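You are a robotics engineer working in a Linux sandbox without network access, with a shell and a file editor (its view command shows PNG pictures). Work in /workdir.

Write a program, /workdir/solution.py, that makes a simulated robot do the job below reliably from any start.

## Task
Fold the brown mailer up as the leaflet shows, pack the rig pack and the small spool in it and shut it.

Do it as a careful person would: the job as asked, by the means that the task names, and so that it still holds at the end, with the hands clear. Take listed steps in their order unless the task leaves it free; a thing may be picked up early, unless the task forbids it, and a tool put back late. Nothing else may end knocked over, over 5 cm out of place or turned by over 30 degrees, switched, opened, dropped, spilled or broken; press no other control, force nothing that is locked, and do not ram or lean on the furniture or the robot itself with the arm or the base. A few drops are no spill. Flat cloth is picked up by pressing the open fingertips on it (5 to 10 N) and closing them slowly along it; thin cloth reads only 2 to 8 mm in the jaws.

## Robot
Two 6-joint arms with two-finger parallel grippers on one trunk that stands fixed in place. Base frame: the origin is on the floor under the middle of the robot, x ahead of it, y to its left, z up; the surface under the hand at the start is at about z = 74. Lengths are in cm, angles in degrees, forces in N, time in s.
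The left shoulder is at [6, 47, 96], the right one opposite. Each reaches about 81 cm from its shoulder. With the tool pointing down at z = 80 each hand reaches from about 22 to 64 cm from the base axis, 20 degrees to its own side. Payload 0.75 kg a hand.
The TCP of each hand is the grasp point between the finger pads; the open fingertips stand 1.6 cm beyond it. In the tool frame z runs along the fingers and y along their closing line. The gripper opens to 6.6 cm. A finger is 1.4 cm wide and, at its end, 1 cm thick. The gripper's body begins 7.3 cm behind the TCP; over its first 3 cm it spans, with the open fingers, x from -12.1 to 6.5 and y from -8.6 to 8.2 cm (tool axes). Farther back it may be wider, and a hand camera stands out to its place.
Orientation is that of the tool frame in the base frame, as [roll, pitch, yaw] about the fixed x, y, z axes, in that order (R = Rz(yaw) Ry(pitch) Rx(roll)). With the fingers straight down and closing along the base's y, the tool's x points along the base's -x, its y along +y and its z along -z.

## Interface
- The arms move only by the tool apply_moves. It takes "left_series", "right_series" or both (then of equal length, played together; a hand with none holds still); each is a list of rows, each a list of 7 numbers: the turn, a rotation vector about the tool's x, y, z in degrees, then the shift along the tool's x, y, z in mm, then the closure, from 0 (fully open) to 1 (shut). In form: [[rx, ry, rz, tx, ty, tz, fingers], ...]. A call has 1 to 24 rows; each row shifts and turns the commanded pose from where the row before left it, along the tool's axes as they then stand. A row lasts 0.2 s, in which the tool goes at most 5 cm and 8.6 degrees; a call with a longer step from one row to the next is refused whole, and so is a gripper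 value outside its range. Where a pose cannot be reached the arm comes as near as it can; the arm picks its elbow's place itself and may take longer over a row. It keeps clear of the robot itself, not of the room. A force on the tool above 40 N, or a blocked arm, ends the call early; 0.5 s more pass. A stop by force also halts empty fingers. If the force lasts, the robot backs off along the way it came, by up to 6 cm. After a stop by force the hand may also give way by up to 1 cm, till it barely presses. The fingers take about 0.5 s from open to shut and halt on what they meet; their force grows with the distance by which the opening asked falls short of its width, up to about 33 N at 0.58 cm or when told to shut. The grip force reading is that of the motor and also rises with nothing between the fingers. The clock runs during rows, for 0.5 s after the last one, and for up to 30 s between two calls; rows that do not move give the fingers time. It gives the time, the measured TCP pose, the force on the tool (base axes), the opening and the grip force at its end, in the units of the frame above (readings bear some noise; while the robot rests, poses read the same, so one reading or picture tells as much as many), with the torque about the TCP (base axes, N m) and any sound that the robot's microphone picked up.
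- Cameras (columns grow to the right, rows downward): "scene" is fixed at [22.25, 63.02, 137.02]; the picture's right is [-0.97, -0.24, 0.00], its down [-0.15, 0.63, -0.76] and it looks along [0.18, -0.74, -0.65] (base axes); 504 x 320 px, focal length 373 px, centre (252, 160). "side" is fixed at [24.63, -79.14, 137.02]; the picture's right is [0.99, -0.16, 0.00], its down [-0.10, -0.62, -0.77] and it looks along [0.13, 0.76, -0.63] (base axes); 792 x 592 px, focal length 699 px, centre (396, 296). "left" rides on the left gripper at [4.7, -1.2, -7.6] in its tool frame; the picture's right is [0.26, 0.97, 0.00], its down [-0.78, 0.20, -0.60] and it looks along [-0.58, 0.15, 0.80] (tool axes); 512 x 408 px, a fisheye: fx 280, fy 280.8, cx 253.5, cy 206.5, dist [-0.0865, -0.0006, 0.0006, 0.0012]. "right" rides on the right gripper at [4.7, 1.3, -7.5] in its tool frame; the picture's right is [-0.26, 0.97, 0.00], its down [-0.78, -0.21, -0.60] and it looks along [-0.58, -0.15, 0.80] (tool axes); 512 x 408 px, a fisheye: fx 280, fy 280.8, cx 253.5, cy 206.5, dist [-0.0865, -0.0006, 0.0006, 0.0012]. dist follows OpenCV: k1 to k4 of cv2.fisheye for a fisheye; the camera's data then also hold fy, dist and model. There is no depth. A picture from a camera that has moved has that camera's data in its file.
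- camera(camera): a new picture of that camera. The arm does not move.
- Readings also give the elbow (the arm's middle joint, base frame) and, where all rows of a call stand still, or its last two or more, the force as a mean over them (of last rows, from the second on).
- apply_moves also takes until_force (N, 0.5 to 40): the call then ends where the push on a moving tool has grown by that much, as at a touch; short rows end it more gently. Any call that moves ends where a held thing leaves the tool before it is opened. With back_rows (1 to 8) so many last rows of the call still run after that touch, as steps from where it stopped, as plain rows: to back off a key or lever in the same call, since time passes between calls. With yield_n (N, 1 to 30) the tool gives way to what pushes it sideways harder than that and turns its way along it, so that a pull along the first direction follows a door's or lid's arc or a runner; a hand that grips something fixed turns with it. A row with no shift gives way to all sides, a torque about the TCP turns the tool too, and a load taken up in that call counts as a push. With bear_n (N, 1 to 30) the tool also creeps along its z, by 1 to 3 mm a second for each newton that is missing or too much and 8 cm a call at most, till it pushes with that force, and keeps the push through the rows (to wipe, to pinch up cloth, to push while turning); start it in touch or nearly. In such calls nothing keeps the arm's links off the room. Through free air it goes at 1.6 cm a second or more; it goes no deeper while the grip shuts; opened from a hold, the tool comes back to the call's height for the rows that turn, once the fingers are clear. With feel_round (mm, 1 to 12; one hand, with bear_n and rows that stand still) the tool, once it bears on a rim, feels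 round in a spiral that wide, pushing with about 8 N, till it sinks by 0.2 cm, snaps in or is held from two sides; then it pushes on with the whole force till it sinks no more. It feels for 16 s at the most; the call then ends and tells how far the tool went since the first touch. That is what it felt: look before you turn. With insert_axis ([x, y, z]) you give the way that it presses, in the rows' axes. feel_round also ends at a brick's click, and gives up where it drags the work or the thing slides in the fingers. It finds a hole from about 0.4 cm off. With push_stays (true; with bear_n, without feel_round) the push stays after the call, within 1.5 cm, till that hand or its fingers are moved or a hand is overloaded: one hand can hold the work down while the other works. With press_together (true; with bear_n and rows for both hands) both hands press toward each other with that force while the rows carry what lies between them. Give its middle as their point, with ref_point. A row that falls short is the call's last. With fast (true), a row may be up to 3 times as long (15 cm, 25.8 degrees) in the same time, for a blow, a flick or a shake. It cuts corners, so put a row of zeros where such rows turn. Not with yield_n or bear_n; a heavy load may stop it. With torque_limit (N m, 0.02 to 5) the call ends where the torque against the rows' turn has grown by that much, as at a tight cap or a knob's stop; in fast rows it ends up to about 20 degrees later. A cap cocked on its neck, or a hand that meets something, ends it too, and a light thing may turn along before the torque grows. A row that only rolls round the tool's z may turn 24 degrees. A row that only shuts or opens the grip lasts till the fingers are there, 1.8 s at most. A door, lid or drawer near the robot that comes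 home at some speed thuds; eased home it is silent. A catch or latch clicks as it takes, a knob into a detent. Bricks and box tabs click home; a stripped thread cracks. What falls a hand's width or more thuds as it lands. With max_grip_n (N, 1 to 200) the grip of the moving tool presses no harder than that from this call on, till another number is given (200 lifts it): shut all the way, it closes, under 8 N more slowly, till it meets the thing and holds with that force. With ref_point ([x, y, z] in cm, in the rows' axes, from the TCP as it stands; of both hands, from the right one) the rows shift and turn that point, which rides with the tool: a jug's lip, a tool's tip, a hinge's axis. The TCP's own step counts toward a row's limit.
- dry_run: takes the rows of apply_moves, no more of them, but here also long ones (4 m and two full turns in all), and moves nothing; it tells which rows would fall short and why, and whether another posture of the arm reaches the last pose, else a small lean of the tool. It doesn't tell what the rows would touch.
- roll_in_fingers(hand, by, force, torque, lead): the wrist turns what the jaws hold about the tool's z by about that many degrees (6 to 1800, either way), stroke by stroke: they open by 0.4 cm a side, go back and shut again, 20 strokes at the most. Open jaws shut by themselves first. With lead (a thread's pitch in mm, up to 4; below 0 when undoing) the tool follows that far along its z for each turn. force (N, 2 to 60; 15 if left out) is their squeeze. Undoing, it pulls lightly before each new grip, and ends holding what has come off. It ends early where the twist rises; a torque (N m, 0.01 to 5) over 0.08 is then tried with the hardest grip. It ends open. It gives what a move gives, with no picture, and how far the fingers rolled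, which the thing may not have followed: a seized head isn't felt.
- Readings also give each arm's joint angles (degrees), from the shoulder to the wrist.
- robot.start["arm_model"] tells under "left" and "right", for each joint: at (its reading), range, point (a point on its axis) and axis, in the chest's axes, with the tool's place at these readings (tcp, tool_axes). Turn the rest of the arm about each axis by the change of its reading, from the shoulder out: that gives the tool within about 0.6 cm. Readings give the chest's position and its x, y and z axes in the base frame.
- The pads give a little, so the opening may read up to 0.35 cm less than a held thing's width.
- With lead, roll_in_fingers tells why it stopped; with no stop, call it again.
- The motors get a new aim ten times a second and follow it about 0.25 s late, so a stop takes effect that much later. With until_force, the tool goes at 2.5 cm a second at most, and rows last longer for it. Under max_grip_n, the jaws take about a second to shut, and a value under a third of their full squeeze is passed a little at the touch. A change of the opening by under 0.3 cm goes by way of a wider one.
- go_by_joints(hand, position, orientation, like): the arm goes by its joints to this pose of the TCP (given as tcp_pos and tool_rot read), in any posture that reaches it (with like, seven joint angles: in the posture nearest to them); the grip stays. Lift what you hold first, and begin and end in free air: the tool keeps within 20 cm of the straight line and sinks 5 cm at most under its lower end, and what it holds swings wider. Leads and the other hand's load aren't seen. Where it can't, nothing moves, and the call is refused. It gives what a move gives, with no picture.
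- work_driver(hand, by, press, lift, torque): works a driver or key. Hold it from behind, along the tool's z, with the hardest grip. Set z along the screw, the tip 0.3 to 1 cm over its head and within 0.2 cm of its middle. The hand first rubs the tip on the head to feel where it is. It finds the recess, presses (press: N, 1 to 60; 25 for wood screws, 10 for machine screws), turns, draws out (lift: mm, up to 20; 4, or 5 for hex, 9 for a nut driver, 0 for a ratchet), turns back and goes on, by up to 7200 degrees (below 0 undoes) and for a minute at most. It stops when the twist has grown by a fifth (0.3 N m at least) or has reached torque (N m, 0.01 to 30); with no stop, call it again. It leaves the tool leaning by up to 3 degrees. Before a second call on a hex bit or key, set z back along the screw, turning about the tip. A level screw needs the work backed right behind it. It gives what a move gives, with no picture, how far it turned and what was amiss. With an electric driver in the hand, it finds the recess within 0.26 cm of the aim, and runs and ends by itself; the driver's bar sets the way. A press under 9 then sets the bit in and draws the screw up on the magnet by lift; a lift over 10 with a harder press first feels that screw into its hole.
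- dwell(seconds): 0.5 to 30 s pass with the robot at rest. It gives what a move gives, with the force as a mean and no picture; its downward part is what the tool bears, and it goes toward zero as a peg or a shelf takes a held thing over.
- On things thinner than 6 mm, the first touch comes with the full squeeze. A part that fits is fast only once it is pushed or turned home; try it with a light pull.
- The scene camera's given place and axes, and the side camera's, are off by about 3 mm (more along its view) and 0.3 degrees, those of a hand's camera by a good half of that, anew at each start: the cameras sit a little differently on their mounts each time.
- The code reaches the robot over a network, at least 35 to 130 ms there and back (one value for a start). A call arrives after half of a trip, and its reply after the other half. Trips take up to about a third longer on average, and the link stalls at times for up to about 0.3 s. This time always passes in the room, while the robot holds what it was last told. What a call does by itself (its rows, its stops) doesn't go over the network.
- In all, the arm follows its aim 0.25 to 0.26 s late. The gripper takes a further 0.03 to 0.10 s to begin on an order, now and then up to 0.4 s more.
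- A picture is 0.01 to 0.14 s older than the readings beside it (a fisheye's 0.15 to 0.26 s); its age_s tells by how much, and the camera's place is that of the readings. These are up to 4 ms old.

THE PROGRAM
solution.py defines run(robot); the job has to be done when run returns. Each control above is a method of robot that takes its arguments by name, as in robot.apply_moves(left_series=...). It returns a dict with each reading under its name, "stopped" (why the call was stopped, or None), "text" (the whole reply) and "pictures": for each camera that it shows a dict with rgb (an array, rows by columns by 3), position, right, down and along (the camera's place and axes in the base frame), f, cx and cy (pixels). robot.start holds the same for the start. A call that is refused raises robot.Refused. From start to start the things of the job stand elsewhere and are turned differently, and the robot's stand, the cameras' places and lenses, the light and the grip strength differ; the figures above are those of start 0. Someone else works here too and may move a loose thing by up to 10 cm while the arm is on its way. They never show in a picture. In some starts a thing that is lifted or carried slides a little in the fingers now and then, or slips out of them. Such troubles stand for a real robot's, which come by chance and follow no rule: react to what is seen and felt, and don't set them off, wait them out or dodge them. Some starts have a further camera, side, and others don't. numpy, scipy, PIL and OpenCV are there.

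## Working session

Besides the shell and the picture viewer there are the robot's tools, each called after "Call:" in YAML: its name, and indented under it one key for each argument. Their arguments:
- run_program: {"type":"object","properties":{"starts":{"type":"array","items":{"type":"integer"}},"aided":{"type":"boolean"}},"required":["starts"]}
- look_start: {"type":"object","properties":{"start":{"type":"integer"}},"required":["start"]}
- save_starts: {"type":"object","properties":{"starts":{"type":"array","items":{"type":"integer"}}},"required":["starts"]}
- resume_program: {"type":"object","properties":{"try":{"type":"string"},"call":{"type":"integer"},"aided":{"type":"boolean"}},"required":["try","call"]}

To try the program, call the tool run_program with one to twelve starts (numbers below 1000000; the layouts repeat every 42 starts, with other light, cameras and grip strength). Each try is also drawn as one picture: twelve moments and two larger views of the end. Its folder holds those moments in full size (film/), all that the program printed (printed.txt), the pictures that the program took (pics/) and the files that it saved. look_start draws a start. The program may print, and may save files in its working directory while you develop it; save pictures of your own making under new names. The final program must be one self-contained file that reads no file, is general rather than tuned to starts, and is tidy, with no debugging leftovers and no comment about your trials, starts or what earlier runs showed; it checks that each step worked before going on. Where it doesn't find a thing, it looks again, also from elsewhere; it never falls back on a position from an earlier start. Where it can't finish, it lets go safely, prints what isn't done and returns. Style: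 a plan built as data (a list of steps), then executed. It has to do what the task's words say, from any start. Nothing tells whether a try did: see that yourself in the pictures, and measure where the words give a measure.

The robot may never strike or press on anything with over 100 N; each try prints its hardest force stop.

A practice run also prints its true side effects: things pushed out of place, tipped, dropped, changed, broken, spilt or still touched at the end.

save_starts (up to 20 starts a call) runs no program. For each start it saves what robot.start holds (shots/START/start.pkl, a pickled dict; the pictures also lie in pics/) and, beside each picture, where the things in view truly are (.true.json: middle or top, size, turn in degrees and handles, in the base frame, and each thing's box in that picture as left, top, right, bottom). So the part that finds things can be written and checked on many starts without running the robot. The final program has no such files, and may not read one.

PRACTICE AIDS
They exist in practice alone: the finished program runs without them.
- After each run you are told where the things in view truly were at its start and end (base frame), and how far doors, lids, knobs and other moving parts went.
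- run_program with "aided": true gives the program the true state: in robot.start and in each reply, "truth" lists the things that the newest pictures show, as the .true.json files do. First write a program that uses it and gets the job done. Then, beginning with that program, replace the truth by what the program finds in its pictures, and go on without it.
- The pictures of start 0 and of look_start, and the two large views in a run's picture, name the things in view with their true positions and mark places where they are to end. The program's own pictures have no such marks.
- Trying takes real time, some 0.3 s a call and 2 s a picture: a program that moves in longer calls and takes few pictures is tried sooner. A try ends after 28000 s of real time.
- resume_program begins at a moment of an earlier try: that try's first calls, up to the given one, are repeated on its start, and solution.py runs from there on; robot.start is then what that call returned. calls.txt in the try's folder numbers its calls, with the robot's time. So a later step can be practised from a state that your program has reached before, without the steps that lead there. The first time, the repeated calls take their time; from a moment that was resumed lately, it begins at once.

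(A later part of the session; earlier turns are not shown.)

```bash
cd /workdir && cat parts/5_job.py
```

```text
# ---------------------------------------------------------------- the moves, as ways

SPINS = range(0, 360, 30)


def straddle_ways(box, name, along, spin, lean, top, tilt, press=19, width=None):
    """Raise a flat panel a little: one finger presses beside its hinge, the other
    squeezes its edge, and the hand tips over about the first one."""
    hinge, azimuth, size = ((along, -5.15), 90, 5.8) if name == 'front' else ((-8.5, along), 0, 4.8)
    reach = size * cosd(box[name]) + CARD / 2 * sind(box[name])
    inset = np.clip(6.15 - reach, .45, .5 + max(box[name], 0) / 25)
    span, tight = min(OPEN, reach + inset + .9), reach + inset - .3
    inward, foot = box.R @ heading(azimuth), box.at(*hinge, 0)

    def at(angle, apart, force, gap, up=0, rows=1):
        across = inward * cosd(angle) - EZ * sind(angle)
        if angle >= 0:
            p = foot + (inset + .85) * inward + CARD * EZ - (apart / 2 + .85) * across
        else:
            p = foot + inset * inward + max(CARD, (apart + .85) * sind(-angle)) * EZ - apart / 2 * across
        return Way(p + (up + .67 * abs(sind(lean))) * EZ, box.tool(azimuth, angle, azimuth + spin, lean), gap,
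                   -force * EZ, rows)
    width, gap = width or tight, tight - 1.1
    last = width - .012 * top
    return ([at(tilt - .5, span, 0, span, 1.5 + size * sind(box[name])), at(tilt - .5, span, 0, span, .6),
             at(tilt, span, press, span, rows=3)], [at(tilt, tight, press, gap, rows=2)],
            [at(angle, width - .012 * angle, press, gap) for angle in np.arange(1, top + 1, 5.)],
            [at(top, last, 0, gap, .3, 2), at(top - 5, last, 0, OPEN, 1), at(0, OPEN, 0, OPEN, 1.5), at(0, OPEN, 0, OPEN, 6)])


def pinch_ways(box, first, name, at, depth, azimuth, sign, slack):
    """Fork a panel, some way in from its edge, and shut on it so that it turns to the first state."""
    p, R = first.pinch(name, at, azimuth, sign)
    edge, up, shut = at + depth * heading(azimuth)[:2], first.panel(name)[0][:, 2], []
    for state in [box] + box.toward(first):
        gap = depth * abs(np.tan(np.radians(first[name] - state[name])))
        shut.append(Way(p + state.on(name, *edge) - first.on(name, *edge) + up * gap / 2, R, gap + CARD, box=state))
    p, gap = shut[0].p, min(shut[0].gap + 2 * slack, OPEN)
    return ([Way(p - (depth + 2) * R[:, 2], R, gap), Way(p, touch=1)],
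            [replace(shut[0], rows=2)] + shut[1:] + [Way(gap=0, rows=2)])


def push_ways(box, name, point, top, rest, axes, shun=()):
    """The shut fingertips push a panel over to the angle top and let it come back."""
    def at(angle, off=0):
        state, R = box.folded(**{name: angle}), axes(angle)
        p = touching(state, name, point, R, off)
        return Way(np.r_[p[:2], max(p[2], TABLE + lowest(R) + .3)], R, 0, box=state, shun=shun)
    first, last = at(box[name], 1.2), at(rest, 1)
    return ([replace(first, p=first.p - 6 * first.R[:, 2]), first] + [at(a) for a in np.linspace(box[name], top, 14)],
            [at(a) for a in np.linspace(top, rest + 8, 6)] + [last, replace(last, p=last.p - 6 * last.R[:, 2])])


def front_ways(box, along, under, spin, aside, top, rest):
    """The shut fingertips push the front wall over from behind its upper edge, hard near the end."""
    def at(angle, off=0):
        state, tilt = box.folded(front=angle), np.interp(angle, (40, 80), (under, 10))
        R, depth = turn(-aside * box.R[:, 1]) @ box.tool(270, tilt, spin), np.interp(angle, (25, 45), (1, 1.4))
        p = behind(state.on('front', along, -10.95, -CARD / 2), box.R[:, 1], EZ, max(angle, 77 - tilt), depth, R, 0, off)
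        push = unit(state.panel('front')[0][:, 2] - EZ) * np.interp(angle, (132, 150), (0, 20))
        return Way(np.r_[p[:2], max(p[2], TABLE + lowest(R) + .1)], R, 0, push, box=state)
    sweep = lambda a, b, step: [at(angle) for angle in np.linspace(a, b, int(abs(b - a) / step) + 2)]
    first, last = at(box['front'], 1.3), at(rest, 1)
    return ([replace(first, p=first.p + 5 * EZ), first] + sweep(box['front'], top, 8),
            sweep(top, rest + 4, 10) + [last, replace(last, p=last.p + 6 * EZ)])


def recline_ways(box, azimuth, spin, top):
    """The shut fingertips bend the lid back by the end of the tuck flap."""
    def at(angle, off=0):
        state, R = box.folded(lid=angle), box.tool(azimuth, 20, spin)
        edge = state.on('tuck', -2, 26.2, CARD / 2)
        return Way(behind(edge, box.R[:, 1], EZ, 180 - box['back'] - angle, 2.6, R, 0, off), R, 0, box=state)
    first, last = at(box['lid'], 2), at(.45 * top, 1.5)
    return ([replace(first, p=first.p + 4 * EZ), first] + [at(a) for a in np.linspace(box['lid'], top, 9)],
            [at(a) for a in np.linspace(top, top / 2, 4)] + [last, replace(last, p=last.p + 4 * EZ)])


def astride(box, side, along, spin, lean, thickness=1., height=1.):
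    """The hand's pose with a finger on either side of a side wall."""
    return box.at(SIDE[side] * (8.98 - thickness / 2), along, height), box.tool(0, 0, spin, lean)


def side_angles(side, outer=0, top=0, inner=0):
    return {'outer' + side: outer, 'top' + side: top, 'inner' + side: inner}


def side_outcomes(side):
    """A side that is latched, one that has sprung half open, and a flap that got away."""
    return [{**side_angles(side, *flap), 'front_ear' + side: ears, 'back_ear' + side: ears} for *flap, ears in
            ((90, 79, 100, 90), (51, 54, 62, 82), (51, 37, 67, 82), (30, 15, 15, 82), (10, 3, 3, 82))]


def side_ways(side, along, spin, lean, raised, level, under):
    """One finger scoops the side flap up and rolls it over; the other stays outside the wall.
    The mailer goes from raised to level meanwhile; the finger comes in below the angle under.
    A flap that has sprung half open is first set upright by the outer finger."""
    sign = SIDE[side]
    outer, top, inner = (raised[name] for name in side_angles(side))
    keys = np.array([[under, top, inner, 42, 0], [25, top + 3, inner + 3, 36, 0], [50, top + 8, inner + 8, 20, 0],
                     [85, top + 18, inner + 18, 12, 2.5], [90, 45, 45, 12, 5.6], [90, 55, 55, 9, 5.2], [90, 68, 67, 3, 4]])
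    sprung = outer > 30
    if sprung:
        keys[:5] = np.linspace([outer - 12, top, inner, 38, 6.4], [90, top, inner, 30, 6.4], 5)
    states, ways = [raised] * 5 + raised.toward(level, count=8) + [level] * 12, []
    for t, box in zip(np.arange(25) / 4, states):
        *angles, tilt, gap = (np.interp(t, range(7), column) for column in keys.T)
        state, tilt = box.folded(**side_angles(side, *angles)), tilt + box['tip']
        R = box.tool(90 - 90 * sign, tilt, spin, lean * np.clip(t - 1.4, 0, 1))
        edge = state.on('inner' + side, sign * 20.95, along, -CARD / 2)
        p = behind(edge, -sign * box.R[:, 0], box.R[:, 2], max(sum(angles), 80 - tilt), 1.7, R, gap + 1e-6)
        if sprung and t <= 4:
            p = state.on('outer' + side, sign * 13.1, along, -CARD / 2) + gap / 2 * R[:, 1] * np.sign(R[2, 1])
        if not (sprung and 4 < t < 5):
            ways.append(Way(np.r_[p[:2], max(p[2], TABLE + .9)], R, gap, step=9, box=state))
    outside = replace(ways[0], p=ways[0].p + 3.5 * sign * raised.R[:, 0], step=3)
    return ([replace(outside, p=outside.p + 5 * EZ), outside, ways[0]], ways[1:17],
            ways[17:] + [Way(*astride(level, side, along, spin, lean, 3.8), 3.8, rows=3, box=ways[-1].box)])


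def held_middle(R):
    """From the fingertips to the middle of an item that they hold."""
    return (THICK / 2 - lowest(R) - .3) * R[:, 2] / R[2, 2]


def pack_ways(box, item, place, slot, gate, grasp, spin, lean):
    """Pick an item up from above, take it round the lid and lay it in the mailer with the jaws across its width."""
    R0 = hand_axes(0, 0, grasp, lean)
    swing = wrap(box.pose[2] + spin - grasp)
    R1 = turn(EZ * swing) @ R0
    p0, p1 = place[:3] - held_middle(R0), box.at(slot, 0, CARD + .3 + THICK / 2) - held_middle(R1)
    lifted, above = p0 + 3.5 * EZ, p1 + 8 * (EZ - .5 * R1[:, 2]) / (1 - .5 * R1[2, 2])
    gate = np.r_[box.at(gate, -1, 0)[:2], above[2]]
    held, brushed = partial(Way, gap=item.width, touch=-1), box.folded(lid=box['lid'] - 10)
    return ([Way(p0 - 8 * R0[:, 2], R0, OPEN), Way(p0, step=1.5)],
            [held(lifted, step=1.5)] + [held(lifted + (gate - lifted) * [part, part, min(1, 2 * part)],
                                             turn(EZ * swing * part) @ R0) for part in np.arange(1, 7) / 6],
            [held((gate + above) / 2), held(above, rows=3), Way(p1, step=1.2, box=brushed, shun=('topL', 'topR'))],
            [Way(gap=item.width + .5, rows=3, box=brushed), Way(above, step=2), Way(above + 5 * EZ)])


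def clasp(box, name, point, R, slack=OPEN, off=0):
    """One finger touches a flap of the lid near a point; the other keeps some slack behind the lid."""
    normal = box.panel('lid')[0][:, 2]
    sign = np.sign(R[:, 1] @ normal)
    ahead, tip = sign * R[:, 1], touching(box, name, point, R, off, FINGER * [1, sign, 1])
    gap = min(OPEN, max((tip - box.on('lid', 0, 16, -CARD / 2)) @ normal, 0) / (ahead @ normal) + slack)
    return Way(tip - gap / 2 * ahead, R, gap, box=box)


def on_wing(box, side, slope, sign, angle, *more):
    """The hand comes along the lid from one side and clasps that wing, folded to an angle."""
    R = box.pinch('lid', (0, 0), 90 - SIDE[side] * (90 - slope), sign)[1]
    return clasp(box.folded(**{'wing' + side: angle}), 'wing' + side, (SIDE[side] * 11.5, 16.7), R, *more)


def wing_ways(box, side, slope, sign, top):
    """One finger brings a wing round, and the jaws squeeze it toward the lid. Then they let it go."""
    at, start = partial(on_wing, box, side, slope, sign), min(box['wing' + side], 110)
    first, last = at(start, OPEN, 1.3), at(92, OPEN, .8)
    return ([replace(first, p=first.p - 3 * first.R[:, 2]), first] + [at(angle) for angle in np.linspace(start, 120, 12)] +
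            [at(angle, slack) for angle, slack in zip(np.linspace(128, top, 6), (2, 1.2, .6, .3, 0, 0))],
            [replace(at(angle, slack), rows=2) for angle, slack in ((145, .5), (125, 1), (105, 1.5))] +
            [last, replace(last, p=last.p - 3 * last.R[:, 2])])


def shut_ways(box, spin, lean):
    """One finger curls the tuck flap over, and the jaws clamp the corner between it and the lid. They take the flap
    down behind the front wall. Then the front finger lets it go and the rear one presses the lid home."""
    def at(lid, tuck, tilt=-23, slack=OPEN, sink=0, off=0):
        way = clasp(box.folded(lid=lid, tuck=tuck), 'tuck', (-1.5, 24.85), box.tool(270, tilt, spin, lean), slack, off)
        return replace(way, p=way.p - sink * EZ)

    def pressing(lid, tilt, push):
        state, across = box.folded(lid=lid, tuck=100), box.R[:, 1] * cosd(tilt) + EZ * sind(tilt)
        p = state.on('lid', -1.5, 16.2, -.1) - OPEN / 2 * across + (.67 * abs(sind(lean)) - .4) * EZ
        return Way(p, box.tool(270, tilt, spin, lean), OPEN, -push * EZ, box=state)
    lid = box['lid']
    first = at(lid, box['tuck'], off=1.5)
    keys = np.array([(lid, 108, -23, 0, .5), (lid + 6, 119, -10, -.1, .8), (37, 119, 4, -.2, .65), (51, 119, 18, -.3, .5),
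                     (65, 119, 31, -.4, .4)])
    home = [pressing(*key) for key in ((67, 16, 0), (69, 4, 0), (72, -6, 0), (78, -6, 3), (84, -6, 8), (90, -6, 18))]
    return ([replace(first, p=first.p - 4 * first.R[:, 2]), first] + [at(lid, tuck) for tuck in np.linspace(box['tuck'], 100, 10)] +
            [at(lid, 104, slack=.8, sink=.3), at(*keys[0])],
            [at(*(np.interp(t, range(5), column) for column in keys.T)) for t in np.arange(1, 17) / 4], home,
            [replace(home[-1], p=home[-1].p + rise * EZ, push=NOTHING, rows=2) for rise in (1, 8)])


# ---------------------------------------------------------------- the steps

# Where the mailer is best worked on.
FOLDING, BOXING, TIPPED, CLOSING, SHUTTING = (36, 19, -82), (35, 17, -106), (32, 13, -90), (31, 9.5, -92), (33, 12.5, -90)
LEAN = 18       # of the lid, as it goes from the right hand to the left
# The opening, the downward push and the inward tilts with which a side wall's tab is worked into its slot.
ROCKING = [(0, 5, (8, 0, 8)), (.65, 3, (4, -2, 5)), (0, 12, (-5, 11)), (.85, 3, (4, -1, 4)), (0, 18, (-2, 14, 0, 14)),
           (.5, 8, (-4, 8, -4, 8))]
SIGHTS = [((9, -4, 16), 0, 15, 180), ((8, -4, 9), 0, 40, 180), ((5, -6, 14), 50, 30, 150),
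          ((12, -2, 11), -40, 30, 210), ((10, -5, 12), 20, 25, 230), ((12, -3, 15), 0, 35, 130)]
LOOKOUTS = [(38, -18, 96), (50, -8, 96), (32, 0, 98), (34, -34, 96)]


class Job(Hands):
    def __init__(self, robot):
        super().__init__(robot)
        self.round, self.attempt, self.pressed = 0, 0, False
        self.latched, self.seated, self.fetched, self.packed = set(), set(), set(), set()

    def overview(self, x=35, y=8):
        self.park(self.right)
        self.travel(self.left, self.left.posture(np.array([x, y, 100.]), frame(-EZ, EY)), OPEN)
        return [self.eyes.view(name) for name in self.eyes.fixed + ['left']]

    def find_again(self):
        try:
            self.look()
        except Stuck:
            self.overview()
            self.look()

    def survey(self):
        """Find the blank, learn the arms' and cameras' errors from it, and map the table."""
        eyes = self.eyes
        eyes.forget()
        views = (self.overview(30, 8 + 10 * (self.attempt - 1)) if self.attempt else
                 [eyes.view(name, picture) for name, picture in self.rig.robot.start['pictures'].items()])
        found = eyes.find_blank(views)
        if not found.good:
            raise Stuck('the blank is not to be seen')
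        self.box = found.box
        for view in views:
            eyes.sight(view, self.box)
        for arm in (self.right, self.left):
            self.park(self.other(arm))
            for sight in SIGHTS:
                self.travel(arm, self.sighting(arm, *sight), OPEN)
                views.append(eyes.view(arm.name))
                if eyes.sight(views[-1], self.box):
                    eyes.calibrate(self.box, [eyes.cameras[arm.name]])
            if sum(view.camera.arm is arm for view, _, _ in eyes.shots) < 5:
                raise Stuck(f'the {arm.name} camera does not agree with the others')
        self.box = blank = eyes.calibrate(self.box, list(eyes.cameras.values()))
        views += self.overview()
        eyes.settle(views)
        if eyes.find_blank(views[-1 - len(eyes.fixed):]).box.apart(blank) > 1.5:
            raise Stuck('the blank was moved')
        self.table = Table(views, blank)

    def sighting(self, arm, place, azimuth, tilt, spin):
        """A posture that looks at the blank from the arm's own side, as near as the arm gets."""
        sign, facing = MIRROR[arm.name], Box([*self.box.pose[:2], -90])
        p = facing.at(sign * place[0], *place[1:])
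        R = facing.tool(90 - sign * (90 + azimuth), tilt, spin)
        for back in range(0, 40, 2):
            q = arm.posture(p + back * unit((SHOULDER[arm.name] - p) * [.3, 1, 0]) + [max(30 - p[0], 0), 0, 0], R)
< truncated lines 255-370 >
...(22, 28, 36)]
        self.pinch(self.left, 'back_earL', (-10.9, 8.6), keys, route, max(58 - self.box['back_earL'] - self.box['back'], 0), .7)
        states = route(self.box)
        self.maybe(*(dict(back=angle, back_earL=max(44 - angle, 3)) for angle in range(0, 85, 14)))
        if len(states) > 3:
            self.lead(self.left, *states[:2])
            self.wait(5)
        self.lead(self.left, *states[-4:])
        self.let_go(self.left)
        self.box = self.box.folded(back=73, back_earL=5)
        self.look()

    def hold_back(self):
        """The right hand pinches the back wall from its right end, sets it upright and presses it down."""
        keys = [(slope, 6 / cosd(slope)) for slope in (26, 30, 36, 44)]
        self.pinch(self.right, 'back', (7.2, 8.6), keys, lambda box: [box.folded(back=90)], slack=1.5,
                   but=['back_earR', 'lid', 'wingR'], push=16)

    def recline(self):
        """Bend the lid back out of the way. Its wing may catch behind the right hand till that lets go."""
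        _, (over, back) = self.begin(self.left, lambda *key: recline_ways(self.box, *key, -84),
                                     product((270, 235), SPINS), ['tuck'])
        self.box = self.box.folded(lid=-78, wingR=38)
        self.maybe(*(dict(lid=lid, wingR=-.4 * lid) for lid in range(-63, 1, 14)))
        self.grips[self.right].after = dict(lid=-46, wingR=22)
        self.go(self.left, *over)
        self.wait(2)
        self.go(self.left, *back)
        self.look()

    def fold_ear(self, name):
        sign, back = SIDE[name[-1]], name.startswith('back')

        def plan(lean, spin):
            def axes(angle):
                part = np.clip((angle - 15) / 55, 0, 1) if back else 1
                return self.box.tool(90 - sign * (90 + lean[0] * part), 48 + (lean[1] - 48) * part, spin)
            point = (sign * 11.8, 6.6) if back else (sign * 11.7, -6.6)
            return push_ways(self.box, name, point, 156 + 2 * self.attempt, 80, axes, [twin])
        twin = ('front_ear' if back else 'back_ear') + name[-1]
        leans = [(35, 40), (35, 25), (0, 35), (70, 35), (70, 25)] if back else [(15, 38), (30, 38), (0, 38), (35, 27), (60, 30)]
        keys, sagged = ranked(leans, SPINS), dict(front=78) if name == 'front_earL' else {}
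        if sign > 0:
            self.present(self.right, plan, keys, [name], self.tipped())
        self.push(self.hand(name[-1]), name, plan, keys, 3, 86, **sagged)

    def right_front(self):
        """Set the front wall upright."""
        self.push(self.left, 'front', lambda spin: front_ways(self.box, -3.5, 4, spin, 0, 97, 82), product(SPINS), 1, 88)

    def close_left(self):
        """The right hand raises the mailer so that the left gets under the flap and rolls it over."""
        key, (scoop, lift, roll) = self.begin(self.left, lambda *key: side_ways('L', *key, self.box, self.box, 9),
                                              product((-.4, -1.1), (180, 0), (8, 0, 14)), side_angles('L'))
        level = self.box
        self.maybe(*side_outcomes('L'))
        self.lead(self.right, level.folded(tip=-5, lift=1.05) if level['outerL'] < 30 else level)
        self.go(self.left, *scoop)
        self.lead(self.right, level, push=16)
        self.go(self.left, *lift, *roll)
        self.latch(self.left, 'L', *key)

    def close_right(self):
        """The left hand sets the tipped mailer down while the right raises the flap, and then makes way."""
        left, right = self.left, self.right
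        there = self.station(CLOSING, self.box.folded(tip=0, lift=0, **side_angles('R', 90, 90, 90)))
        plan = lambda *key: side_ways('R', *key, self.box, self.box.moved(there).folded(tip=0, lift=0), -10)
        keys = list(product((-.4,), (180, 0), (14, 8, 20, 0, -10)))
        self.present(right, plan, keys, side_angles('R'), self.tipped())
        key, (scoop, lift, roll) = self.begin(right, plan, keys, side_angles('R'))
        self.maybe(*side_outcomes('R'))
        self.go(right, *scoop)
        held = [Way(*self.grips[left].pose(way.box), step=9) for way in lift]
        self.rig.play({right: right.path(lift, 20), left: left.path(held, 20)})
        self.box = lift[-1].box
        self.let_go(left)
        self.go(left, Way(left.pose(left.want)[0] + 1.5 * EZ - 7 * self.box.R[:, 0]))
        self.go(right, *roll)
        self.latch(right, 'R', *key)

    def latch(self, arm, side, along, spin, lean):
        """Squeeze the double wall and rock the hand, now hard, now lightly, till the tab drops into its slot."""
        box, clicks = self.box, self.rig.clicks
        p, upright = astride(box, side, along, spin, lean)
        self.box = box.folded(**side_outcomes(side)[0], front=87, back=90)
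        self.go(arm, Way(p, upright, 0, rows=2), Way(rows=2))
        for gap, push, tilts in ROCKING:
            self.go(arm, *[Way(p, box.tool(90 + 90 * SIDE[side], tilt, spin, lean), gap, -push * EZ, 3) for tilt in tilts],
                    sliding=True)
            if self.rig.clicks > clicks:
                self.latched.add(side)
                break
        self.go(arm, Way(p, upright, push=NOTHING, rows=2), Way(gap=3, rows=3), Way(p + 7.5 * EZ), sliding=True)
        self.look()

    def latch_again(self, side):
        key = self.over_wall(self.hand(side), side)
        self.maybe(*side_outcomes(side))
        self.latch(self.hand(side), side, *key)

    def seat(self, side):
        """Press a side wall's top strip, so that its tab goes all the way into the base."""
        arm, clicks = self.hand(side), self.rig.clicks
        if self.box['outer' + side] < 75:
            raise Stuck('the side has sprung open')

        def plan(*key):
            p, R = astride(self.box, side, *key, 1.05, 6.15)
            return [[Way(p + 2.5 * EZ, R, 0), Way(p + .5 * EZ), Way(p, push=-(28 + 3 * self.attempt) * EZ, rows=4), Way(rows=3),
                     Way(p + .3 * EZ, push=NOTHING, rows=2), Way(p + 5 * EZ)]]
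        _, (ways,) = self.begin(arm, plan, product((-.4,), (180, 0), (8, 14, 0, 20)))
        self.box = self.box.folded(**side_angles(side, 90, 93, 86))
        self.maybe(*side_outcomes(side)[1:3], *[side_angles(side, 90, 66, 112)] * (side not in self.latched))
        self.go(arm, *ways)
        self.look()
        clicked = side in self.latched or self.rig.clicks > clicks
        if self.box['outer' + side] > 82 and (clicked or self.attempt and self.box['top' + side] > 84):
            self.seated.add(side)

    def over_wall(self, arm, side, *states):
        """Set the open fingers astride a side wall, in a way that allows for these states."""
        def plan(*key):
            p, R = astride(self.box, side, *key)
            return [[Way(p + 7.5 * EZ, R, 3.4), Way(p)],
                    [Way(*astride(state, side, *key), 1, box=state) for state in self.box.toward(*states)[::3]]]
        self.park(self.other(arm))
        key, (ways, _) = self.begin(arm, plan, product((-1,), (180, 0), (14, 7, 0, -7)),
                                    [*side_angles(side), 'front_ear' + side, 'back_ear' + side], 3)
        self.go(arm, *ways)
        return key

    def tipped(self):
        """States with the right end in the air, those that suit the right arm best first."""
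        ranked = sorted(product((0, -2, 3), (0, 2, 4, 7), (0, -12, 12), (0, 2, 4)),
                        key=lambda change: length(np.multiply(change, [1, 1, .25, .8])))
        return [self.box.moved(np.add(TIPPED, change[:3])).folded(tip=10, lift=change[3]) for change in ranked]

    def tip_up(self):
        """Raise the mailer's right end by its left wall."""
        key = self.over_wall(self.left, 'L', self.box.folded(tip=10), self.tipped()[0], self.box.moved(CLOSING))
        self.grips[self.left] = Grip('wall', lambda box: astride(box, 'L', *key), 3, 6.5)
        self.go(self.left, Way(gap=0, rows=4))
        self.lead(self.left, self.box.folded(tip=10))

    def spot(self, item):
        """Where an item lies, if a camera sees it now."""
        places = (item.spot(self.eyes.view(name)) for name in ['right'] + self.eyes.fixed)
        return next((place for place in places if place is not None and
                     (item.name in self.fetched or not self.box.contains(place[:3]))), None)

    def find_item(self, item):
        for lookout in [None] + LOOKOUTS:
            if lookout:
                self.travel(self.right, self.right.posture(np.array(lookout), hand_axes(270, 15, 90)), OPEN)
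            place = self.spot(item)
            if place is not None:
                return place
        raise Stuck(f'the {item.name} is not to be seen')

    def pack(self, item):
        self.park(self.left)
        place = self.find_item(item)
        if not self.box.contains(place[:3]):
            self.fetch(item, place)
            place = self.find_item(item)
        if self.box.contains(place[:3]):
            self.packed.add(item.name)

    def fetch(self, item, place):
        """Pick an item up and lay it in the mailer."""
        arm, slot = self.right, item.slot
        plan = lambda *key: pack_ways(self.box, item, place, slot, *key)
        for _ in range(4):
            keys = ranked((20, 28), range(0, 360, 20) if item.round else (place[3], place[3] + 180), (270, 90),
                          (0, 8, -8, 15, -15, 21, -21, 27, -27, 33, -33))
            gate, grasp, *key = self.approach(arm, plan, keys, ['boards'], 1)
            before, place = place, self.spot(item)
            if place is None:
                raise Stuck(f'the {item.name} is not where it was')
            twist = 0 if item.round else wrap(2 * (place[3] - grasp)) / 2
            if length(place[:2] - before[:2]) < 1.5 and abs(twist) < 10:
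                break
        else:
            raise Stuck(f'the {item.name} does not stay in its place')
        key = gate, grasp + twist, *key
        self.go(arm, *plan(*key)[0], free=True)
        self.go(arm, Way(gap=0, rows=4))
        if abs(arm.width - item.width) > .6:
            raise Stuck(f'the hand missed the {item.name}')
        self.fetched.add(item.name)
        self.go(arm, *[replace(way, gap=0) for way in plan(*key)[1]])
        self.look()
        slot -= self.off_middle(item) @ self.box.R[:, 0]
        _, _, enter, leave = plan(*key)
        self.go(arm, *[replace(way, gap=0) for way in enter])
        self.go(arm, *leave)

    def off_middle(self, item):
        """How far an item sits from its proper place in the right hand."""
        p, R = self.right.pose(self.right.q)
        middle = p + held_middle(R)
        seen = item.spot(self.eyes.view('right'), middle[2] - THICK / 2)
        return NOTHING if seen is None or length(seen[:3] - middle) > 2.5 else seen[:3] - middle

    def hold_lid(self):
        """The left hand pinches the lid across the flat wing, sets it upright and slides the mailer to its last place."""
        there = self.station(SHUTTING, self.box.folded(lid=0))
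        route = lambda box: [box.folded(lid=0, wingL=0), box.folded(lid=0, wingL=0).moved(there)]
        keys = [(180 - slope, 7.3 / cosd(slope)) for slope in (4, 10, 18)]
        self.pinch(self.left, 'lid', (-5.3, 17.8), keys, route, slack=3, but=['wingL', 'tuck'])
        self.maybe(dict(lid=-45))
        self.lead(self.left, *route(self.box))
        self.look()

    def reopen(self):
        """The right hand presses the right wall down while the left takes the lid by its tuck flap and bends it back."""
        def plan(tilt, spin):
            R = self.box.tool(0, tilt, spin)
            p = self.box.at(8.2, -3.8, 6.1 + lowest(R))
            return [[Way(p + 2 * EZ + 3 * self.box.R[:, 0], R, 0), Way(p + .8 * EZ), Way(p, push=-16 * EZ, rows=3)]]
        self.park(self.left)
        _, (ways,) = self.begin(self.right, plan, ranked((22, 30, 40), (90, 270, 0, 180)), ['wingR'])
        self.go(self.right, *ways)
        self.grips[self.right] = Grip('strip', None, 0, 4)
        keys = [(170, 2.5), (155, 2.4), (140, 2.2), (125, 2.1)]
        self.pinch(self.left, 'tuck', (-4.6, 24.2), keys, lambda box: [box.folded(lid=-34)], slack=1.1)
        self.lead(self.left, self.box.folded(lid=-34))
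        self.wait(2)
        self.lead(self.left, self.box.folded(lid=0))
        self.let_go(self.right)

    def clasp_lid(self):
        """The right hand folds its wing on to the lid and takes the lid over by it."""
        def plan(*key):
            leaning = [on_wing(self.box.folded(lid=lid), 'R', *key, angle) for lid, angle in ((9, 178), (LEAN, 178), (LEAN, 100))]
            return wing_ways(self.box, 'R', *key, 178)[0], leaning
        key, (over, _) = self.begin(self.right, plan, product((10, 4, 18), (1, -1)), ['wingR', 'lid', 'tuck'])
        self.maybe(wingR=(0, 105))
        self.go(self.right, *over, Way(gap=0, rows=3), sliding=True)
        pose = lambda box: attrgetter('p', 'R')(on_wing(box, 'R', *key, 178, 0))
        self.grips[self.right] = Grip('wing', pose, after=dict(wingR=102), leave=lambda box: wing_ways(box, 'R', *key, 178)[1])
        self.box = self.box.folded(wingR=178)
        self.let_go(self.left)
        self.look()
        if self.box['wingR'] < 120:
            raise Stuck('the right wing got away')

    def fold_wing(self):
        top = 162 + 5 * self.attempt
        self.push(self.left, 'wingL', lambda *key: wing_ways(self.box, 'L', *key, top), product((10, 4, 18), (1, -1)), 3, 93,
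                  but=['lid', 'tuck'])

    def tuck_in(self):
        """The left hand clamps the tuck flap, takes the lid over from the right one and shuts it."""
        self.lead(self.right, self.box.folded(lid=LEAN))
        _, (curl, down, home, leave) = self.begin(self.left, lambda *key: shut_ways(self.box, *key),
                                                  product((90, 270), (0, 12, -12)), ['tuck', 'lid', 'wingR'])
        self.go(self.left, *curl, sliding=True)
        self.let_go(self.right)
        self.maybe(*(dict(lid=lid, tuck=64) for lid in (0, 15, 32, 49)), dict(lid=49, tuck=36), dict(lid=73, tuck=100))
        self.box = self.box.folded(lid=88, tuck=90)
        self.go(self.left, *down, sliding=True)
        self.go(self.left, *home, sliding=True)
        self.wait(4)
        self.go(self.left, *leave, sliding=True)
        self.look()

    def press_lid(self):
        def plan(spin):
            p, R = self.box.at(0, -3.3, 6.1), self.box.tool(0, 0, spin)
            return [[Way(p + 6 * EZ, R, 0), Way(p + 2.4 * EZ), Way(p, step=.5), Way(push=-26 * EZ, rows=5), Way(rows=3),
                     Way(p + .4 * EZ, push=NOTHING, rows=2), Way(p + 8 * EZ)]]
        _, (ways,) = self.begin(self.left, plan, product((0, 90, 180, 270)), ['lid', 'tuck'])
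        self.box = self.box.folded(lid=90, tuck=90)
        self.maybe(dict(lid=49, tuck=68), lid=(62, 90))
        self.go(self.left, *ways[:-2])
        self.wait(4)
        self.go(self.left, *ways[-2:])
        self.pressed = True
        self.look()
```

```bash
cd /workdir && sed -n 250,372p parts/5_job.py
```

```text
        sign, facing = MIRROR[arm.name], Box([*self.box.pose[:2], -90])
        p = facing.at(sign * place[0], *place[1:])
        R = facing.tool(90 - sign * (90 + azimuth), tilt, spin)
        for back in range(0, 40, 2):
            q = arm.posture(p + back * unit((SHOULDER[arm.name] - p) * [.3, 1, 0]) + [max(30 - p[0], 0), 0, 0], R)
            if q is not None and leeway(q) > 8:
                return q
        raise Stuck('the blank is out of reach')

    def is_at(self, ideal, within):
        return self.box.apart(self.box.moved(self.station(ideal, self.box))) < within

    def drag(self):
        """Two pressing fingertips take the flat blank along, about two thirds as far as they go."""
        there = self.station(FOLDING, self.box)

        def part():
            off = there - self.box.pose
            return self.box.moved(self.box.pose + off * min(1, 10 / length(off[:2]), 20 / max(abs(off[2]), 1)))

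        def plan(x, spin):
            box, goal = self.box, part()
            p, R = box.at(x, 0, CARD), box.tool(0, 0, spin)
            end = p + (goal.at(x, 0, CARD) - p) / .68
            return [[Way(p + 7 * EZ, R, OPEN), Way(p + .8 * EZ), Way(p, push=-10 * EZ, rows=2),
                     Way(end, turn(EZ * (goal.pose[2] - box.pose[2]) / .6) @ R, step=1.5),
                     Way(end + .5 * EZ, push=NOTHING), Way(end + 9 * EZ)]]
        _, (ways,) = self.begin(self.left, plan, product((-1, -5, 3), (0, 180)))
        self.go(self.left, *ways)
        self.box = part()
        self.look()

    def ratchet(self, name, along):
        """One stroke that bends a flat panel further up; it springs back by more than half."""
        arm, angle = self.left, self.box[name]
        force, top = 11, 41 if name != 'front' else 31 if angle < 7 else 36
        plan = lambda spin, lean, *felt: straddle_ways(self.box, name, along, spin, lean, top, -2.5, *felt)
        key, (down, _, _, _) = self.begin(arm, plan, product((0, 180), (0, 15) if name != 'front' else (0,)), [name])
        self.go(arm, *down)
        press = self.rig.bear(arm, 18)
        self.go(arm, *plan(*key, press)[1], squeeze=force)
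        _, _, lift, leave = plan(*key, press, arm.width)
        self.box = self.box.folded(**{name: angle + 10})
        self.maybe(**{name: (0, 56)})
        self.go(arm, *lift, squeeze=force, sliding=True)
        self.go(arm, *leave, squeeze=force, sliding=True)
        self.look()

    def pinch(self, arm, name, at, keys, route, first=0, slack=.9, but=(), push=None):
        """Pinch a panel and lead the mailer along a route. A key tells the azimuth from which the hand
        comes and how far from there the edge is; first is the panel's turn as the fingers shut."""
        def plan(azimuth, depth, sign):
            start = self.box.folded(**{name: self.box[name] + first})
            states = [start] + start.toward(*route(start))
            return (*pinch_ways(self.box, start, name, np.array(at), depth, azimuth, sign, slack),
                    [Way(*state.pinch(name, at, azimuth, sign), box=state) for state in states[::3] + states[-1:]])
        (azimuth, _, sign), (fork, shut, lead) = self.begin(
            arm, plan, [(*key, sign) for key in keys for sign in (1, -1)], [name, *but])
        self.go(arm, *fork, free=True)
        self.grips[arm] = Grip(name, partial(Box.pinch, name=name, at=at, azimuth=azimuth, sign=sign), back=5 if 'ear' in name else 7)
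        self.go(arm, *shut, sliding=True)
        if not self.holds(name):
            raise Stuck(f'the {arm.name} hand missed the {name}')
        self.box = lead[0].box
        if push:
            self.lead(arm, *route(self.box), push=push)
            self.look()

    def carry(self):
        """Slide the blank to its place by the raised ear."""
        there = self.station(FOLDING, self.box)

        def route(box):
            up = box.folded(back_earL=88)
            return [up.folded(lift=.5), up.moved(there).folded(lift=.5), up.moved(there).folded(back_earL=52)]
        self.pinch(self.left, 'back_earL', (-11.1, 7.7), [(180, 2.2), (200, 2.3), (160, 2.3)], route, 15)
        self.maybe(back_earL=(18, 60))
        self.lead(self.left, *route(self.box))
        self.let_go(self.left)
        self.box = self.box.folded(back_earL=46)
        self.look()

    def push(self, arm, name, plan, keys, seconds, rest, but=(), **also):
        """Push a panel over, give its crease time to set, and let it spring back."""
        _, (over, back) = self.begin(arm, plan, keys, [name, *but], 1.2)
        before, self.box = self.box, self.box.folded(**{name: rest}, **also)
        near = {other: (self.box[other] - 14, self.box[other] + 14) for other in [*also, *over[0].shun] if self.box[other] > 0}
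        self.maybe(**{name: sorted((before[name], rest * 1.15))}, **near)
        self.go(arm, *over, sliding=True)
        self.wait(seconds)
        self.go(arm, *back, sliding=True)
        self.look()

    def crease_front(self):
        """The right hand presses the right flap on the table while the left folds the front wall far over.
        The nearer the two are to one line, the less the blank turns away."""
        def plan(x, tilt, spin):
            R = self.box.tool(0, tilt, spin)
            p = self.box.at(x, 2.5, CARD + lowest(R))
            return [[Way(p + 6 * EZ, R, 0), Way(p + .8 * EZ), Way(p, push=-18 * EZ, rows=3)]]
        keys = ranked((11.5, 13, 15, 17.5, 19.7), (45, 35, 52), (0, 180, 270))
        _, (ways,) = self.begin(self.right, plan, keys, enough=.9)
        self.go(self.right, *ways)
        self.grips[self.right] = Grip('flap', None, 0)
        self.rig.bear(self.right, 20)
        self.push(self.left, 'front', lambda *key: front_ways(self.box, 6.8, *key, 157, 88), ranked((19, 14, 9, 4), SPINS, (0, 15), cost=.45), 6, 88,
                  front_earL=-14, front_earR=-14)
        self.park(self.right)

    def raise_back(self):
        """Roll the back wall far over by its ear, then slide the mailer to its next place."""
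        self.park(self.right)
        rolled = dict(back=80, back_earL=0)
        there = self.station(BOXING, self.box.folded(**rolled))

        def route(box):
            up = box.moved([39, np.clip(box.pose[1], 17, 22), -67]).folded(back=95, back_earL=0)
            roll = [up, up.folded(back=136, back_earL=-17), up] if box['back'] < 55 else []
            light = (roll or [box])[-1].folded(**rolled, lift=.7)
            return roll + [light, light.moved(there), light.moved(there).folded(lift=0)]
        keys = [(180 - slope, 2.2) for slope in (22, 28, 36)]
        self.pinch(self.left, 'back_earL', (-10.9, 8.6), keys, route, max(58 - self.box['back_earL'] - self.box['back'], 0), .7)
        states = route(self.box)
```

```bash
cd /workdir && cat parts/7_plan.py parts/4_moves.py
```

```text
# ---------------------------------------------------------------- the plan

@dataclass
class Step:
    """What to do, how to tell that it is done, and how often to try."""
    act: callable
    done: callable
    args: tuple = ()
    tries: int = 2
    needed: bool = True


@dataclass
class Stage:
    """Steps that are begun again from the first when one of them fails. The last one is the stage's aim."""
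    name: str
    steps: list
    rounds: int = 3


def past(name, angle):
    return lambda job: (job.box[name] - angle) * np.sign(angle) >= 0


def either(*tests):
    return lambda job: any(test(job) for test in tests)


def holding(*names):
    return lambda job: any(map(job.holds, names))


def near(station, within):
    return lambda job: job.is_at(station, within)


def folded_in(ear):
    """The ear stands well in, a little less so after some tries, or the side flap already lies over it."""
    return Step(Job.fold_ear, either(lambda job: job.box[ear] > 84 - 5 * max(job.attempt, 1), past('outer' + ear[-1], 30)),
                (ear,), 3)


def front_is_up(job):
    """High enough to be pushed over. Each stroke slides the blank away, which leaves the hand room to get in lower."""
    return job.box['front'] > (21 if not job.is_at(FOLDING, 4) else 32 if job.round else 27)


def made_fast(side):
    return [Step(Job.latch_again, lambda job: side in job.latched, (side,), 1, False),
            Step(Job.seat, lambda job: side in job.seated, (side,))]


TUCKED = past('lid', 62)
PLAN = [
    Stage('finding the blank', [Step(Job.survey, lambda job: job.table is not None, tries=4)], 1),
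    Stage('raising an ear as a handle', [
        Step(Job.drag, near(FOLDING, 6), tries=6),
        Step(Job.ratchet, past('back_earL', 36), ('back_earL', 7.6), 6)]),
    Stage('folding the front wall up', [
        Step(Job.carry, near(FOLDING, 3)),
        Step(Job.ratchet, front_is_up, ('front', 3), 4, False),
        Step(Job.crease_front, past('front', 78), tries=1)], 6),
    Stage('folding the back wall up', [
        Step(Job.carry, near(FOLDING, 3)),
        Step(Job.raise_back, past('back', 55))]),
    Stage('closing the left side', [
        Step(Job.raise_back, either(near(BOXING, 6), past('back_earL', 30)), tries=1, needed=False),
        Step(Job.hold_back, holding('back')),
        Step(Job.recline, past('lid', -38)),
        *map(folded_in, ('back_earL', 'front_earL', 'back_earL')),
        Step(Job.right_front, past('front', 84)),
        Step(Job.close_left, past('outerL', 82), tries=1),
        *made_fast('L')]),
    Stage('closing the right side', [
        Step(Job.tip_up, either(holding('wall'), past('outerR', 82))),
        *map(folded_in, ('back_earR', 'front_earR', 'back_earR')),
        Step(Job.close_right, past('outerR', 82), tries=1),
        *made_fast('R')]),
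    *[Stage('packing the ' + item.name, [Step(Job.pack, lambda job, name=item.name: name in job.packed, (item,))], 4)
      for item in (PACK, SPOOL)],
    Stage('folding the wings and the tuck flap in and shutting the lid', [
        Step(Job.reopen, either(lambda job: job.box['wingL'] < 40, holding('lid', 'tuck', 'wing'), TUCKED)),
        Step(Job.hold_lid, either(holding('lid', 'tuck', 'wing'), TUCKED)),
        Step(Job.clasp_lid, either(holding('wing'), TUCKED), tries=1),
        Step(Job.fold_wing, either(past('wingL', 84), TUCKED), tries=3),
        Step(Job.tuck_in, TUCKED, tries=1),
        Step(Job.press_lid, lambda job: job.pressed and job.box['lid'] > 85)], 5),
]


def recover(job, why):
    print(f'Trying again: {why}.')
    for arm in sorted((job.left, job.right), key=lambda arm: arm in job.grips):
        try:
            job.back_off(arm)
        except (Stuck, job.rig.robot.Refused):
            job.grips.pop(arm, None)
    try:
        job.find_again()
    except (Stuck, job.rig.robot.Refused) as why:
        print(f'Still {why}.')


def take(job, step):
    """Try a step till it is done."""
    for job.attempt in range(step.tries):
        if step.done(job):
            break
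        held = bool(job.grips)
        try:
            step.act(job, *step.args)
        except (Stuck, job.rig.robot.Refused) as why:
            recover(job, why)
            if held:
                return False
    return step.done(job) or not step.needed


def complete(job, stage):
    for job.round in range(stage.rounds):
        if stage.steps[-1].done(job) or all(take(job, step) for step in stage.steps):
            return True
    return False


def run(robot):
    job = Job(robot)
    for index, stage in enumerate(PLAN):
        if not complete(job, stage):
            print('Not done: ' + ', '.join(later.name for later in PLAN[index:]) + '.')
            break
    for arm in (job.left, job.right):
        job.park(arm)
# ---------------------------------------------------------------- getting there

def ranked(first, *others, cost=.2):
    """Keys, each with the room that it must gain to be taken: the later in the first list, the more."""
    return {(choice, *rest): cost * rank for rank, choice in enumerate(first) for rest in product(*others)}


@dataclass
class Grip:
    """A hold on the mailer, with the hand's pose for any state of it."""
    name: str
    pose: callable
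    gap: float = 2.8
    back: float = 7
    after: dict = field(default_factory=dict)       # the angles that hinges spring to when the hold ends
    leave: callable = None                          # the ways by which it ends, where opening the hand won't do


class Hands:
    """Keeps track of the mailer, picks the variant of a move that leaves most room, and gets there."""

    def __init__(self, robot):
        self.rig = Rig(robot)
        self.eyes = Eyes(self.rig)
        self.left, self.right = self.rig.arms['left'], self.rig.arms['right']
        self.go, self.wait = self.rig.go, self.rig.wait
        self.box, self.others, self.table, self.grips = Box((38, 15, -90)), [], None, {}

    def hand(self, side):
        return self.left if side == 'L' else self.right

    def other(self, arm):
        return self.right if arm is self.left else self.left

    def obstacle(self, arm):
        return cKDTree(hand_points(*arm.pose(arm.want), arm.gap)[::2]), cKDTree(forearm_points(arm, arm.want))

    def room(self, arm, q, way, obstacle, but=()):
        """The least distance from the arm to anything, and to what. Card that cuts the hand counts as less than none."""
        (p, R), box, gap = arm.pose(q), way.box or self.box, way.gap
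        hand, whole, forearm = hand_points(p, R, gap, way.touch), hand_points(p, R, gap), forearm_points(arm, q)
        as_read = hand_points(*arm.pose(q, np.zeros(12)), gap) if off_stand(whole) < 4 else whole
        card = min(box.distance(hand, but), box.distance(whole, set(PANELS) - set(way.shun)) if way.shun else 9)
        apart = min(tree.query(points, distance_upper_bound=14)[0].min() - 1.5 - 3.5 * (i + j)
                    for i, tree in enumerate(obstacle) for j, points in enumerate((hand[::2], forearm)))
        return min((min(card, 3 * card - .8), 'the mailer'), (apart, 'the other arm'),
                   ((hand if way.touch > 2 else whole)[:, 2].min() - TABLE, 'the table'),
                   (min(off_stand(whole), off_stand(as_read)), 'the stand'),
                   (self.table.room(hand if 'boards' in but else whole) if self.table else 9, 'the things around'))

    @staticmethod
    def postures(arm, ways, flip):
        out = [None]
        for way in ways:
            q = arm.posture(way.p, way.R, out[-1])
            if q is None:
                return None
            out.append(flipped(q + arm.errors[:6]) - arm.errors[:6] if flip and len(out) == 1 else q)
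        return np.array(out[1:])

    def choose(self, arm, plan, keys, but=(), enough=1.5):
        """The room that the best variant leaves, what limits it, its key, and its first way and posture."""
        obstacle, variants = self.obstacle(self.other(arm)), []
        for key, cost in keys.items() if isinstance(keys, dict) else product(keys, [0]):
            ways = list(arm.filled(sum(plan(*key), [])))
            for Q in (self.postures(arm, ways, flip) for flip in (False, True)):
                if Q is not None and leeway(Q) > 0:
                    variants.append((min(leeway(Q) / 5, enough), cost + abs(Q[0] - arm.want)[3:].sum() / 2000, key, ways, Q))
        score, best = -99, (-99, 'the joints', None, None, None)
        for bound, cost, key, ways, Q in sorted(variants, key=lambda variant: variant[1] - variant[0]):
            least = bound, 'the joints'
            for way, q in zip(ways, Q):
                if least[0] - cost <= score:
                    break
                least = min(least, self.room(arm, q, way, obstacle, but))
            if least[0] - cost > score:
                score, best = least[0] - cost, (*least, key, ways[0], Q[0])
        return best

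    def approach(self, arm, plan, keys, but=(), enough=1.5):
        room, limit, key, way, q = self.choose(arm, plan, keys, but, enough)
        if room < -.4:
            raise Stuck(f'the {arm.name} arm has no room for {limit}')
        self.travel(arm, q, way.gap)
        return key

    def begin(self, arm, plan, keys, but=(), enough=1.5):
        """Go to the start of a move and look again. Gives its key and its parts, planned from that look."""
        keys = keys if isinstance(keys, dict) else list(keys)
        self.let_go(arm)
        for _ in range(3):
            before, key = self.box, self.approach(arm, plan, keys, but, enough)
            self.look()
            if self.box.apart(before) < 2:
                return key, plan(*key)
        raise Stuck('the mailer does not stay in its place')

    def travel(self, arm, q, gap=None):
        """Go to a posture, over the mailer as high as need be."""
        gap = arm.gap if gap is None else gap
        obstacle, routes = self.obstacle(self.other(arm)), []
        room = lambda posture, opening: self.room(arm, posture, Way(gap=opening, touch=-1), obstacle)[0]
        ends = (arm.want, room(arm.want, arm.gap)), (q, room(q, gap))
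        wanted = lambda posture: min(2, *(there - .3 + abs(posture - end).max() / 10 for end, there in ends))
        for rise in (0, 4, 9, 15, 22, 30):
            stops = [arm.want, arm.higher(arm.want, rise), arm.higher(q, rise), q]
            legs = [np.linspace(a, b, int(max(abs(b - a) * [2, 2, 2, 1, 1, 1]) / 7) + 2)[1:]
                    for a, b in zip(stops, stops[1:])]
            routes.append((min(room(posture, opening) - wanted(posture)
                               for leg, opening in zip(legs, (arm.gap, max(gap, arm.gap), gap)) for posture in leg), legs))
            if routes[-1][0] >= 0:
                break
        slack, legs = max(routes, key=lambda route: route[0])
        if slack < -1.5:
            raise Stuck(f'the {arm.name} arm finds no free way')
        if (np.vstack(legs)[:, 4] * np.sign(arm.want[4])).min() < 15:
            for leg in legs:
                self.hop(arm, leg[-1])
            legs = [], [q], [q]
        rows = [(posture, opening, NOTHING) for leg, opening in zip(legs, (arm.gap, gap, gap)) for posture in leg]
        self.rig.play({arm: rows}, free=not arm.adrift)
        if arm.adrift:
            self.hop(arm, arm.higher(q, 1))
            self.rig.play({arm: rows[-1:] * 2})

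    def hop(self, arm, q, splits=2):
        if abs(q - arm.want).max() < .1:
            return
        try:
            self.rig.jump(arm, q)
        except self.rig.robot.Refused:
            if not splits:
                raise Stuck(f'the {arm.name} arm cannot change its posture') from None
            self.hop(arm, (arm.want + q) / 2, splits - 1)
            self.hop(arm, q, splits - 1)

    def park(self, arm):
        self.let_go(arm)
        q = arm.posture(np.array([41, -MIRROR[arm.name] * 40, 102.]), frame(-EZ, EY))
        if abs(q - arm.want).max() > 1:
            self.travel(arm, q)

    def holds(self, name):
        return any(grip.name == name and .05 < arm.width < 1.6 for arm, grip in self.grips.items())

    def lead(self, arm, *states, push=None, bearing=0):
        """Take the held mailer through these states, bearing down on the way and with a push at the end."""
        self.go(arm, *[Way(*self.grips[arm].pose(state), push=-bearing * EZ) for state in self.box.toward(*states)],
                *[Way(push=-push * EZ, rows=2)] if push else [])
        self.box = states[-1]

    def present(self, arm, plan, keys, but, states):
        """The other hand brings the mailer to the first of the states in which this one has room for a move."""
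        holder, best = self.other(arm), (-99, self.box)
        box, want = self.box, holder.want
        for state in states:
            q = holder.posture(*self.grips[holder].pose(state), want)
            room = -99 if q is None else min(leeway(q) / 5, self.table.room_to_lie(state.rim()) - .3)
            if room > best[0]:
                self.box, holder.want = state, q
                best = max(best, (min(room, self.choose(arm, plan, keys, but, .8)[0]), state), key=lambda pair: pair[0])
                self.box, holder.want = box, want
            if best[0] > .6:
                break
        state = best[1]
        if box.apart(state) + abs(state['lift'] - box['lift']) > 1:
            self.park(arm)
            self.lead(holder, box.folded(lift=max(state['lift'], box['lift'])), state)

    def let_go(self, arm):
        """Set down and release what the hand holds, and draw it back."""
        if arm not in self.grips:
            return
        grip = self.grips[arm]
        if self.holds(grip.name) and abs(self.box['tip']) > 2:
            self.lead(arm, self.box.folded(lift=0, tip=0, rock=0))
        del self.grips[arm]
        self.others += [{name: self.box[name]} for name in grip.after]
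        self.box = self.box.folded(lift=0, tip=0, rock=0, **grip.after)
        p, R = arm.pose(arm.want)
        ways = grip.leave(self.box) if grip.leave else [Way(gap=grip.gap, rows=3), Way(p - grip.back * R[:, 2])]
        self.go(arm, Way(push=NOTHING, rows=2), *ways, sliding=True)

    def back_off(self, arm):
        """After a move that failed: ease the hand off, open it a little and draw it back."""
        if arm in self.grips:
            return self.let_go(arm)
        p, R = arm.pose(arm.want)
        if self.box.distance(hand_points(p, R, arm.width)) < 2 or p[2] < TABLE + 4:
            gap = min(arm.width + 1.2, OPEN) if arm.width > .15 else 0
            self.go(arm, Way(p + .6 * EZ, push=NOTHING, rows=2), Way(gap=gap, rows=3), sliding=True)
            self.go(arm, Way(p + 7 * unit(EZ - R[:, 2])), sliding=True)

    def cameras_near(self):
        arms = [arm for arm in (self.left, self.right) if length(arm.pose(arm.q)[0] - self.box.at(0, 4, 4)) < 36]
        return self.eyes.fixed + [arm.name for arm in arms]

    def maybe(self, *others, **ranges):
        """Tell the next look what else a move may come to: other sets of angles, or a hinge anywhere in a range."""
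        self.others = [*others] + [{name: angle} for name, (low, high) in ranges.items()
                                   for angle in np.arange(low, high + 1, 14)]

    def look(self):
        """Fit the mailer to new pictures."""
        box = self.box
        others = [box.folded(**angles) for angles in self.others if max(abs(box[name] - angles[name]) for name in angles) > 7]
        doubt = {'x': 1, 'y': 1, 'yaw': 3, **{name: 3 for name in HINGES if box[name]},
                 **{name: 8 for angles in self.others for name in angles}}
        self.box, self.others = self.observe([box] + others, doubt), []

    def observe(self, states, doubt):
        views = [self.eyes.view(name) for name in self.cameras_near()]
        found = self.eyes.track(states, views, doubt)
        if not found.good:
            raise Stuck('the mailer is not where it should be')
        return found.box

    def station(self, ideal, *states):
        """The pose nearest to the ideal one at which the mailer, in these states, is clear of everything."""
        rims = np.vstack([state.moved(NOTHING).rim() for state in states])
        shifts = np.array(list(product(np.arange(-8, 8.1), np.arange(-8, 12.1), np.arange(-20, 21, 4))))
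        costs, best = length(shifts * [1, .8, .2]), (np.inf, None)
        for cost, pose in sorted(zip(costs, shifts + ideal), key=lambda pair: pair[0]):
            if cost > best[0]:
                break
            room = self.table.room_to_lie(rims @ turn(EZ * pose[2]).T + [*pose[:2], 0])
            best = min(best, (cost + 6 * max(1.5 - room, 0), pose), key=lambda pair: pair[0])
        return best[1]
```

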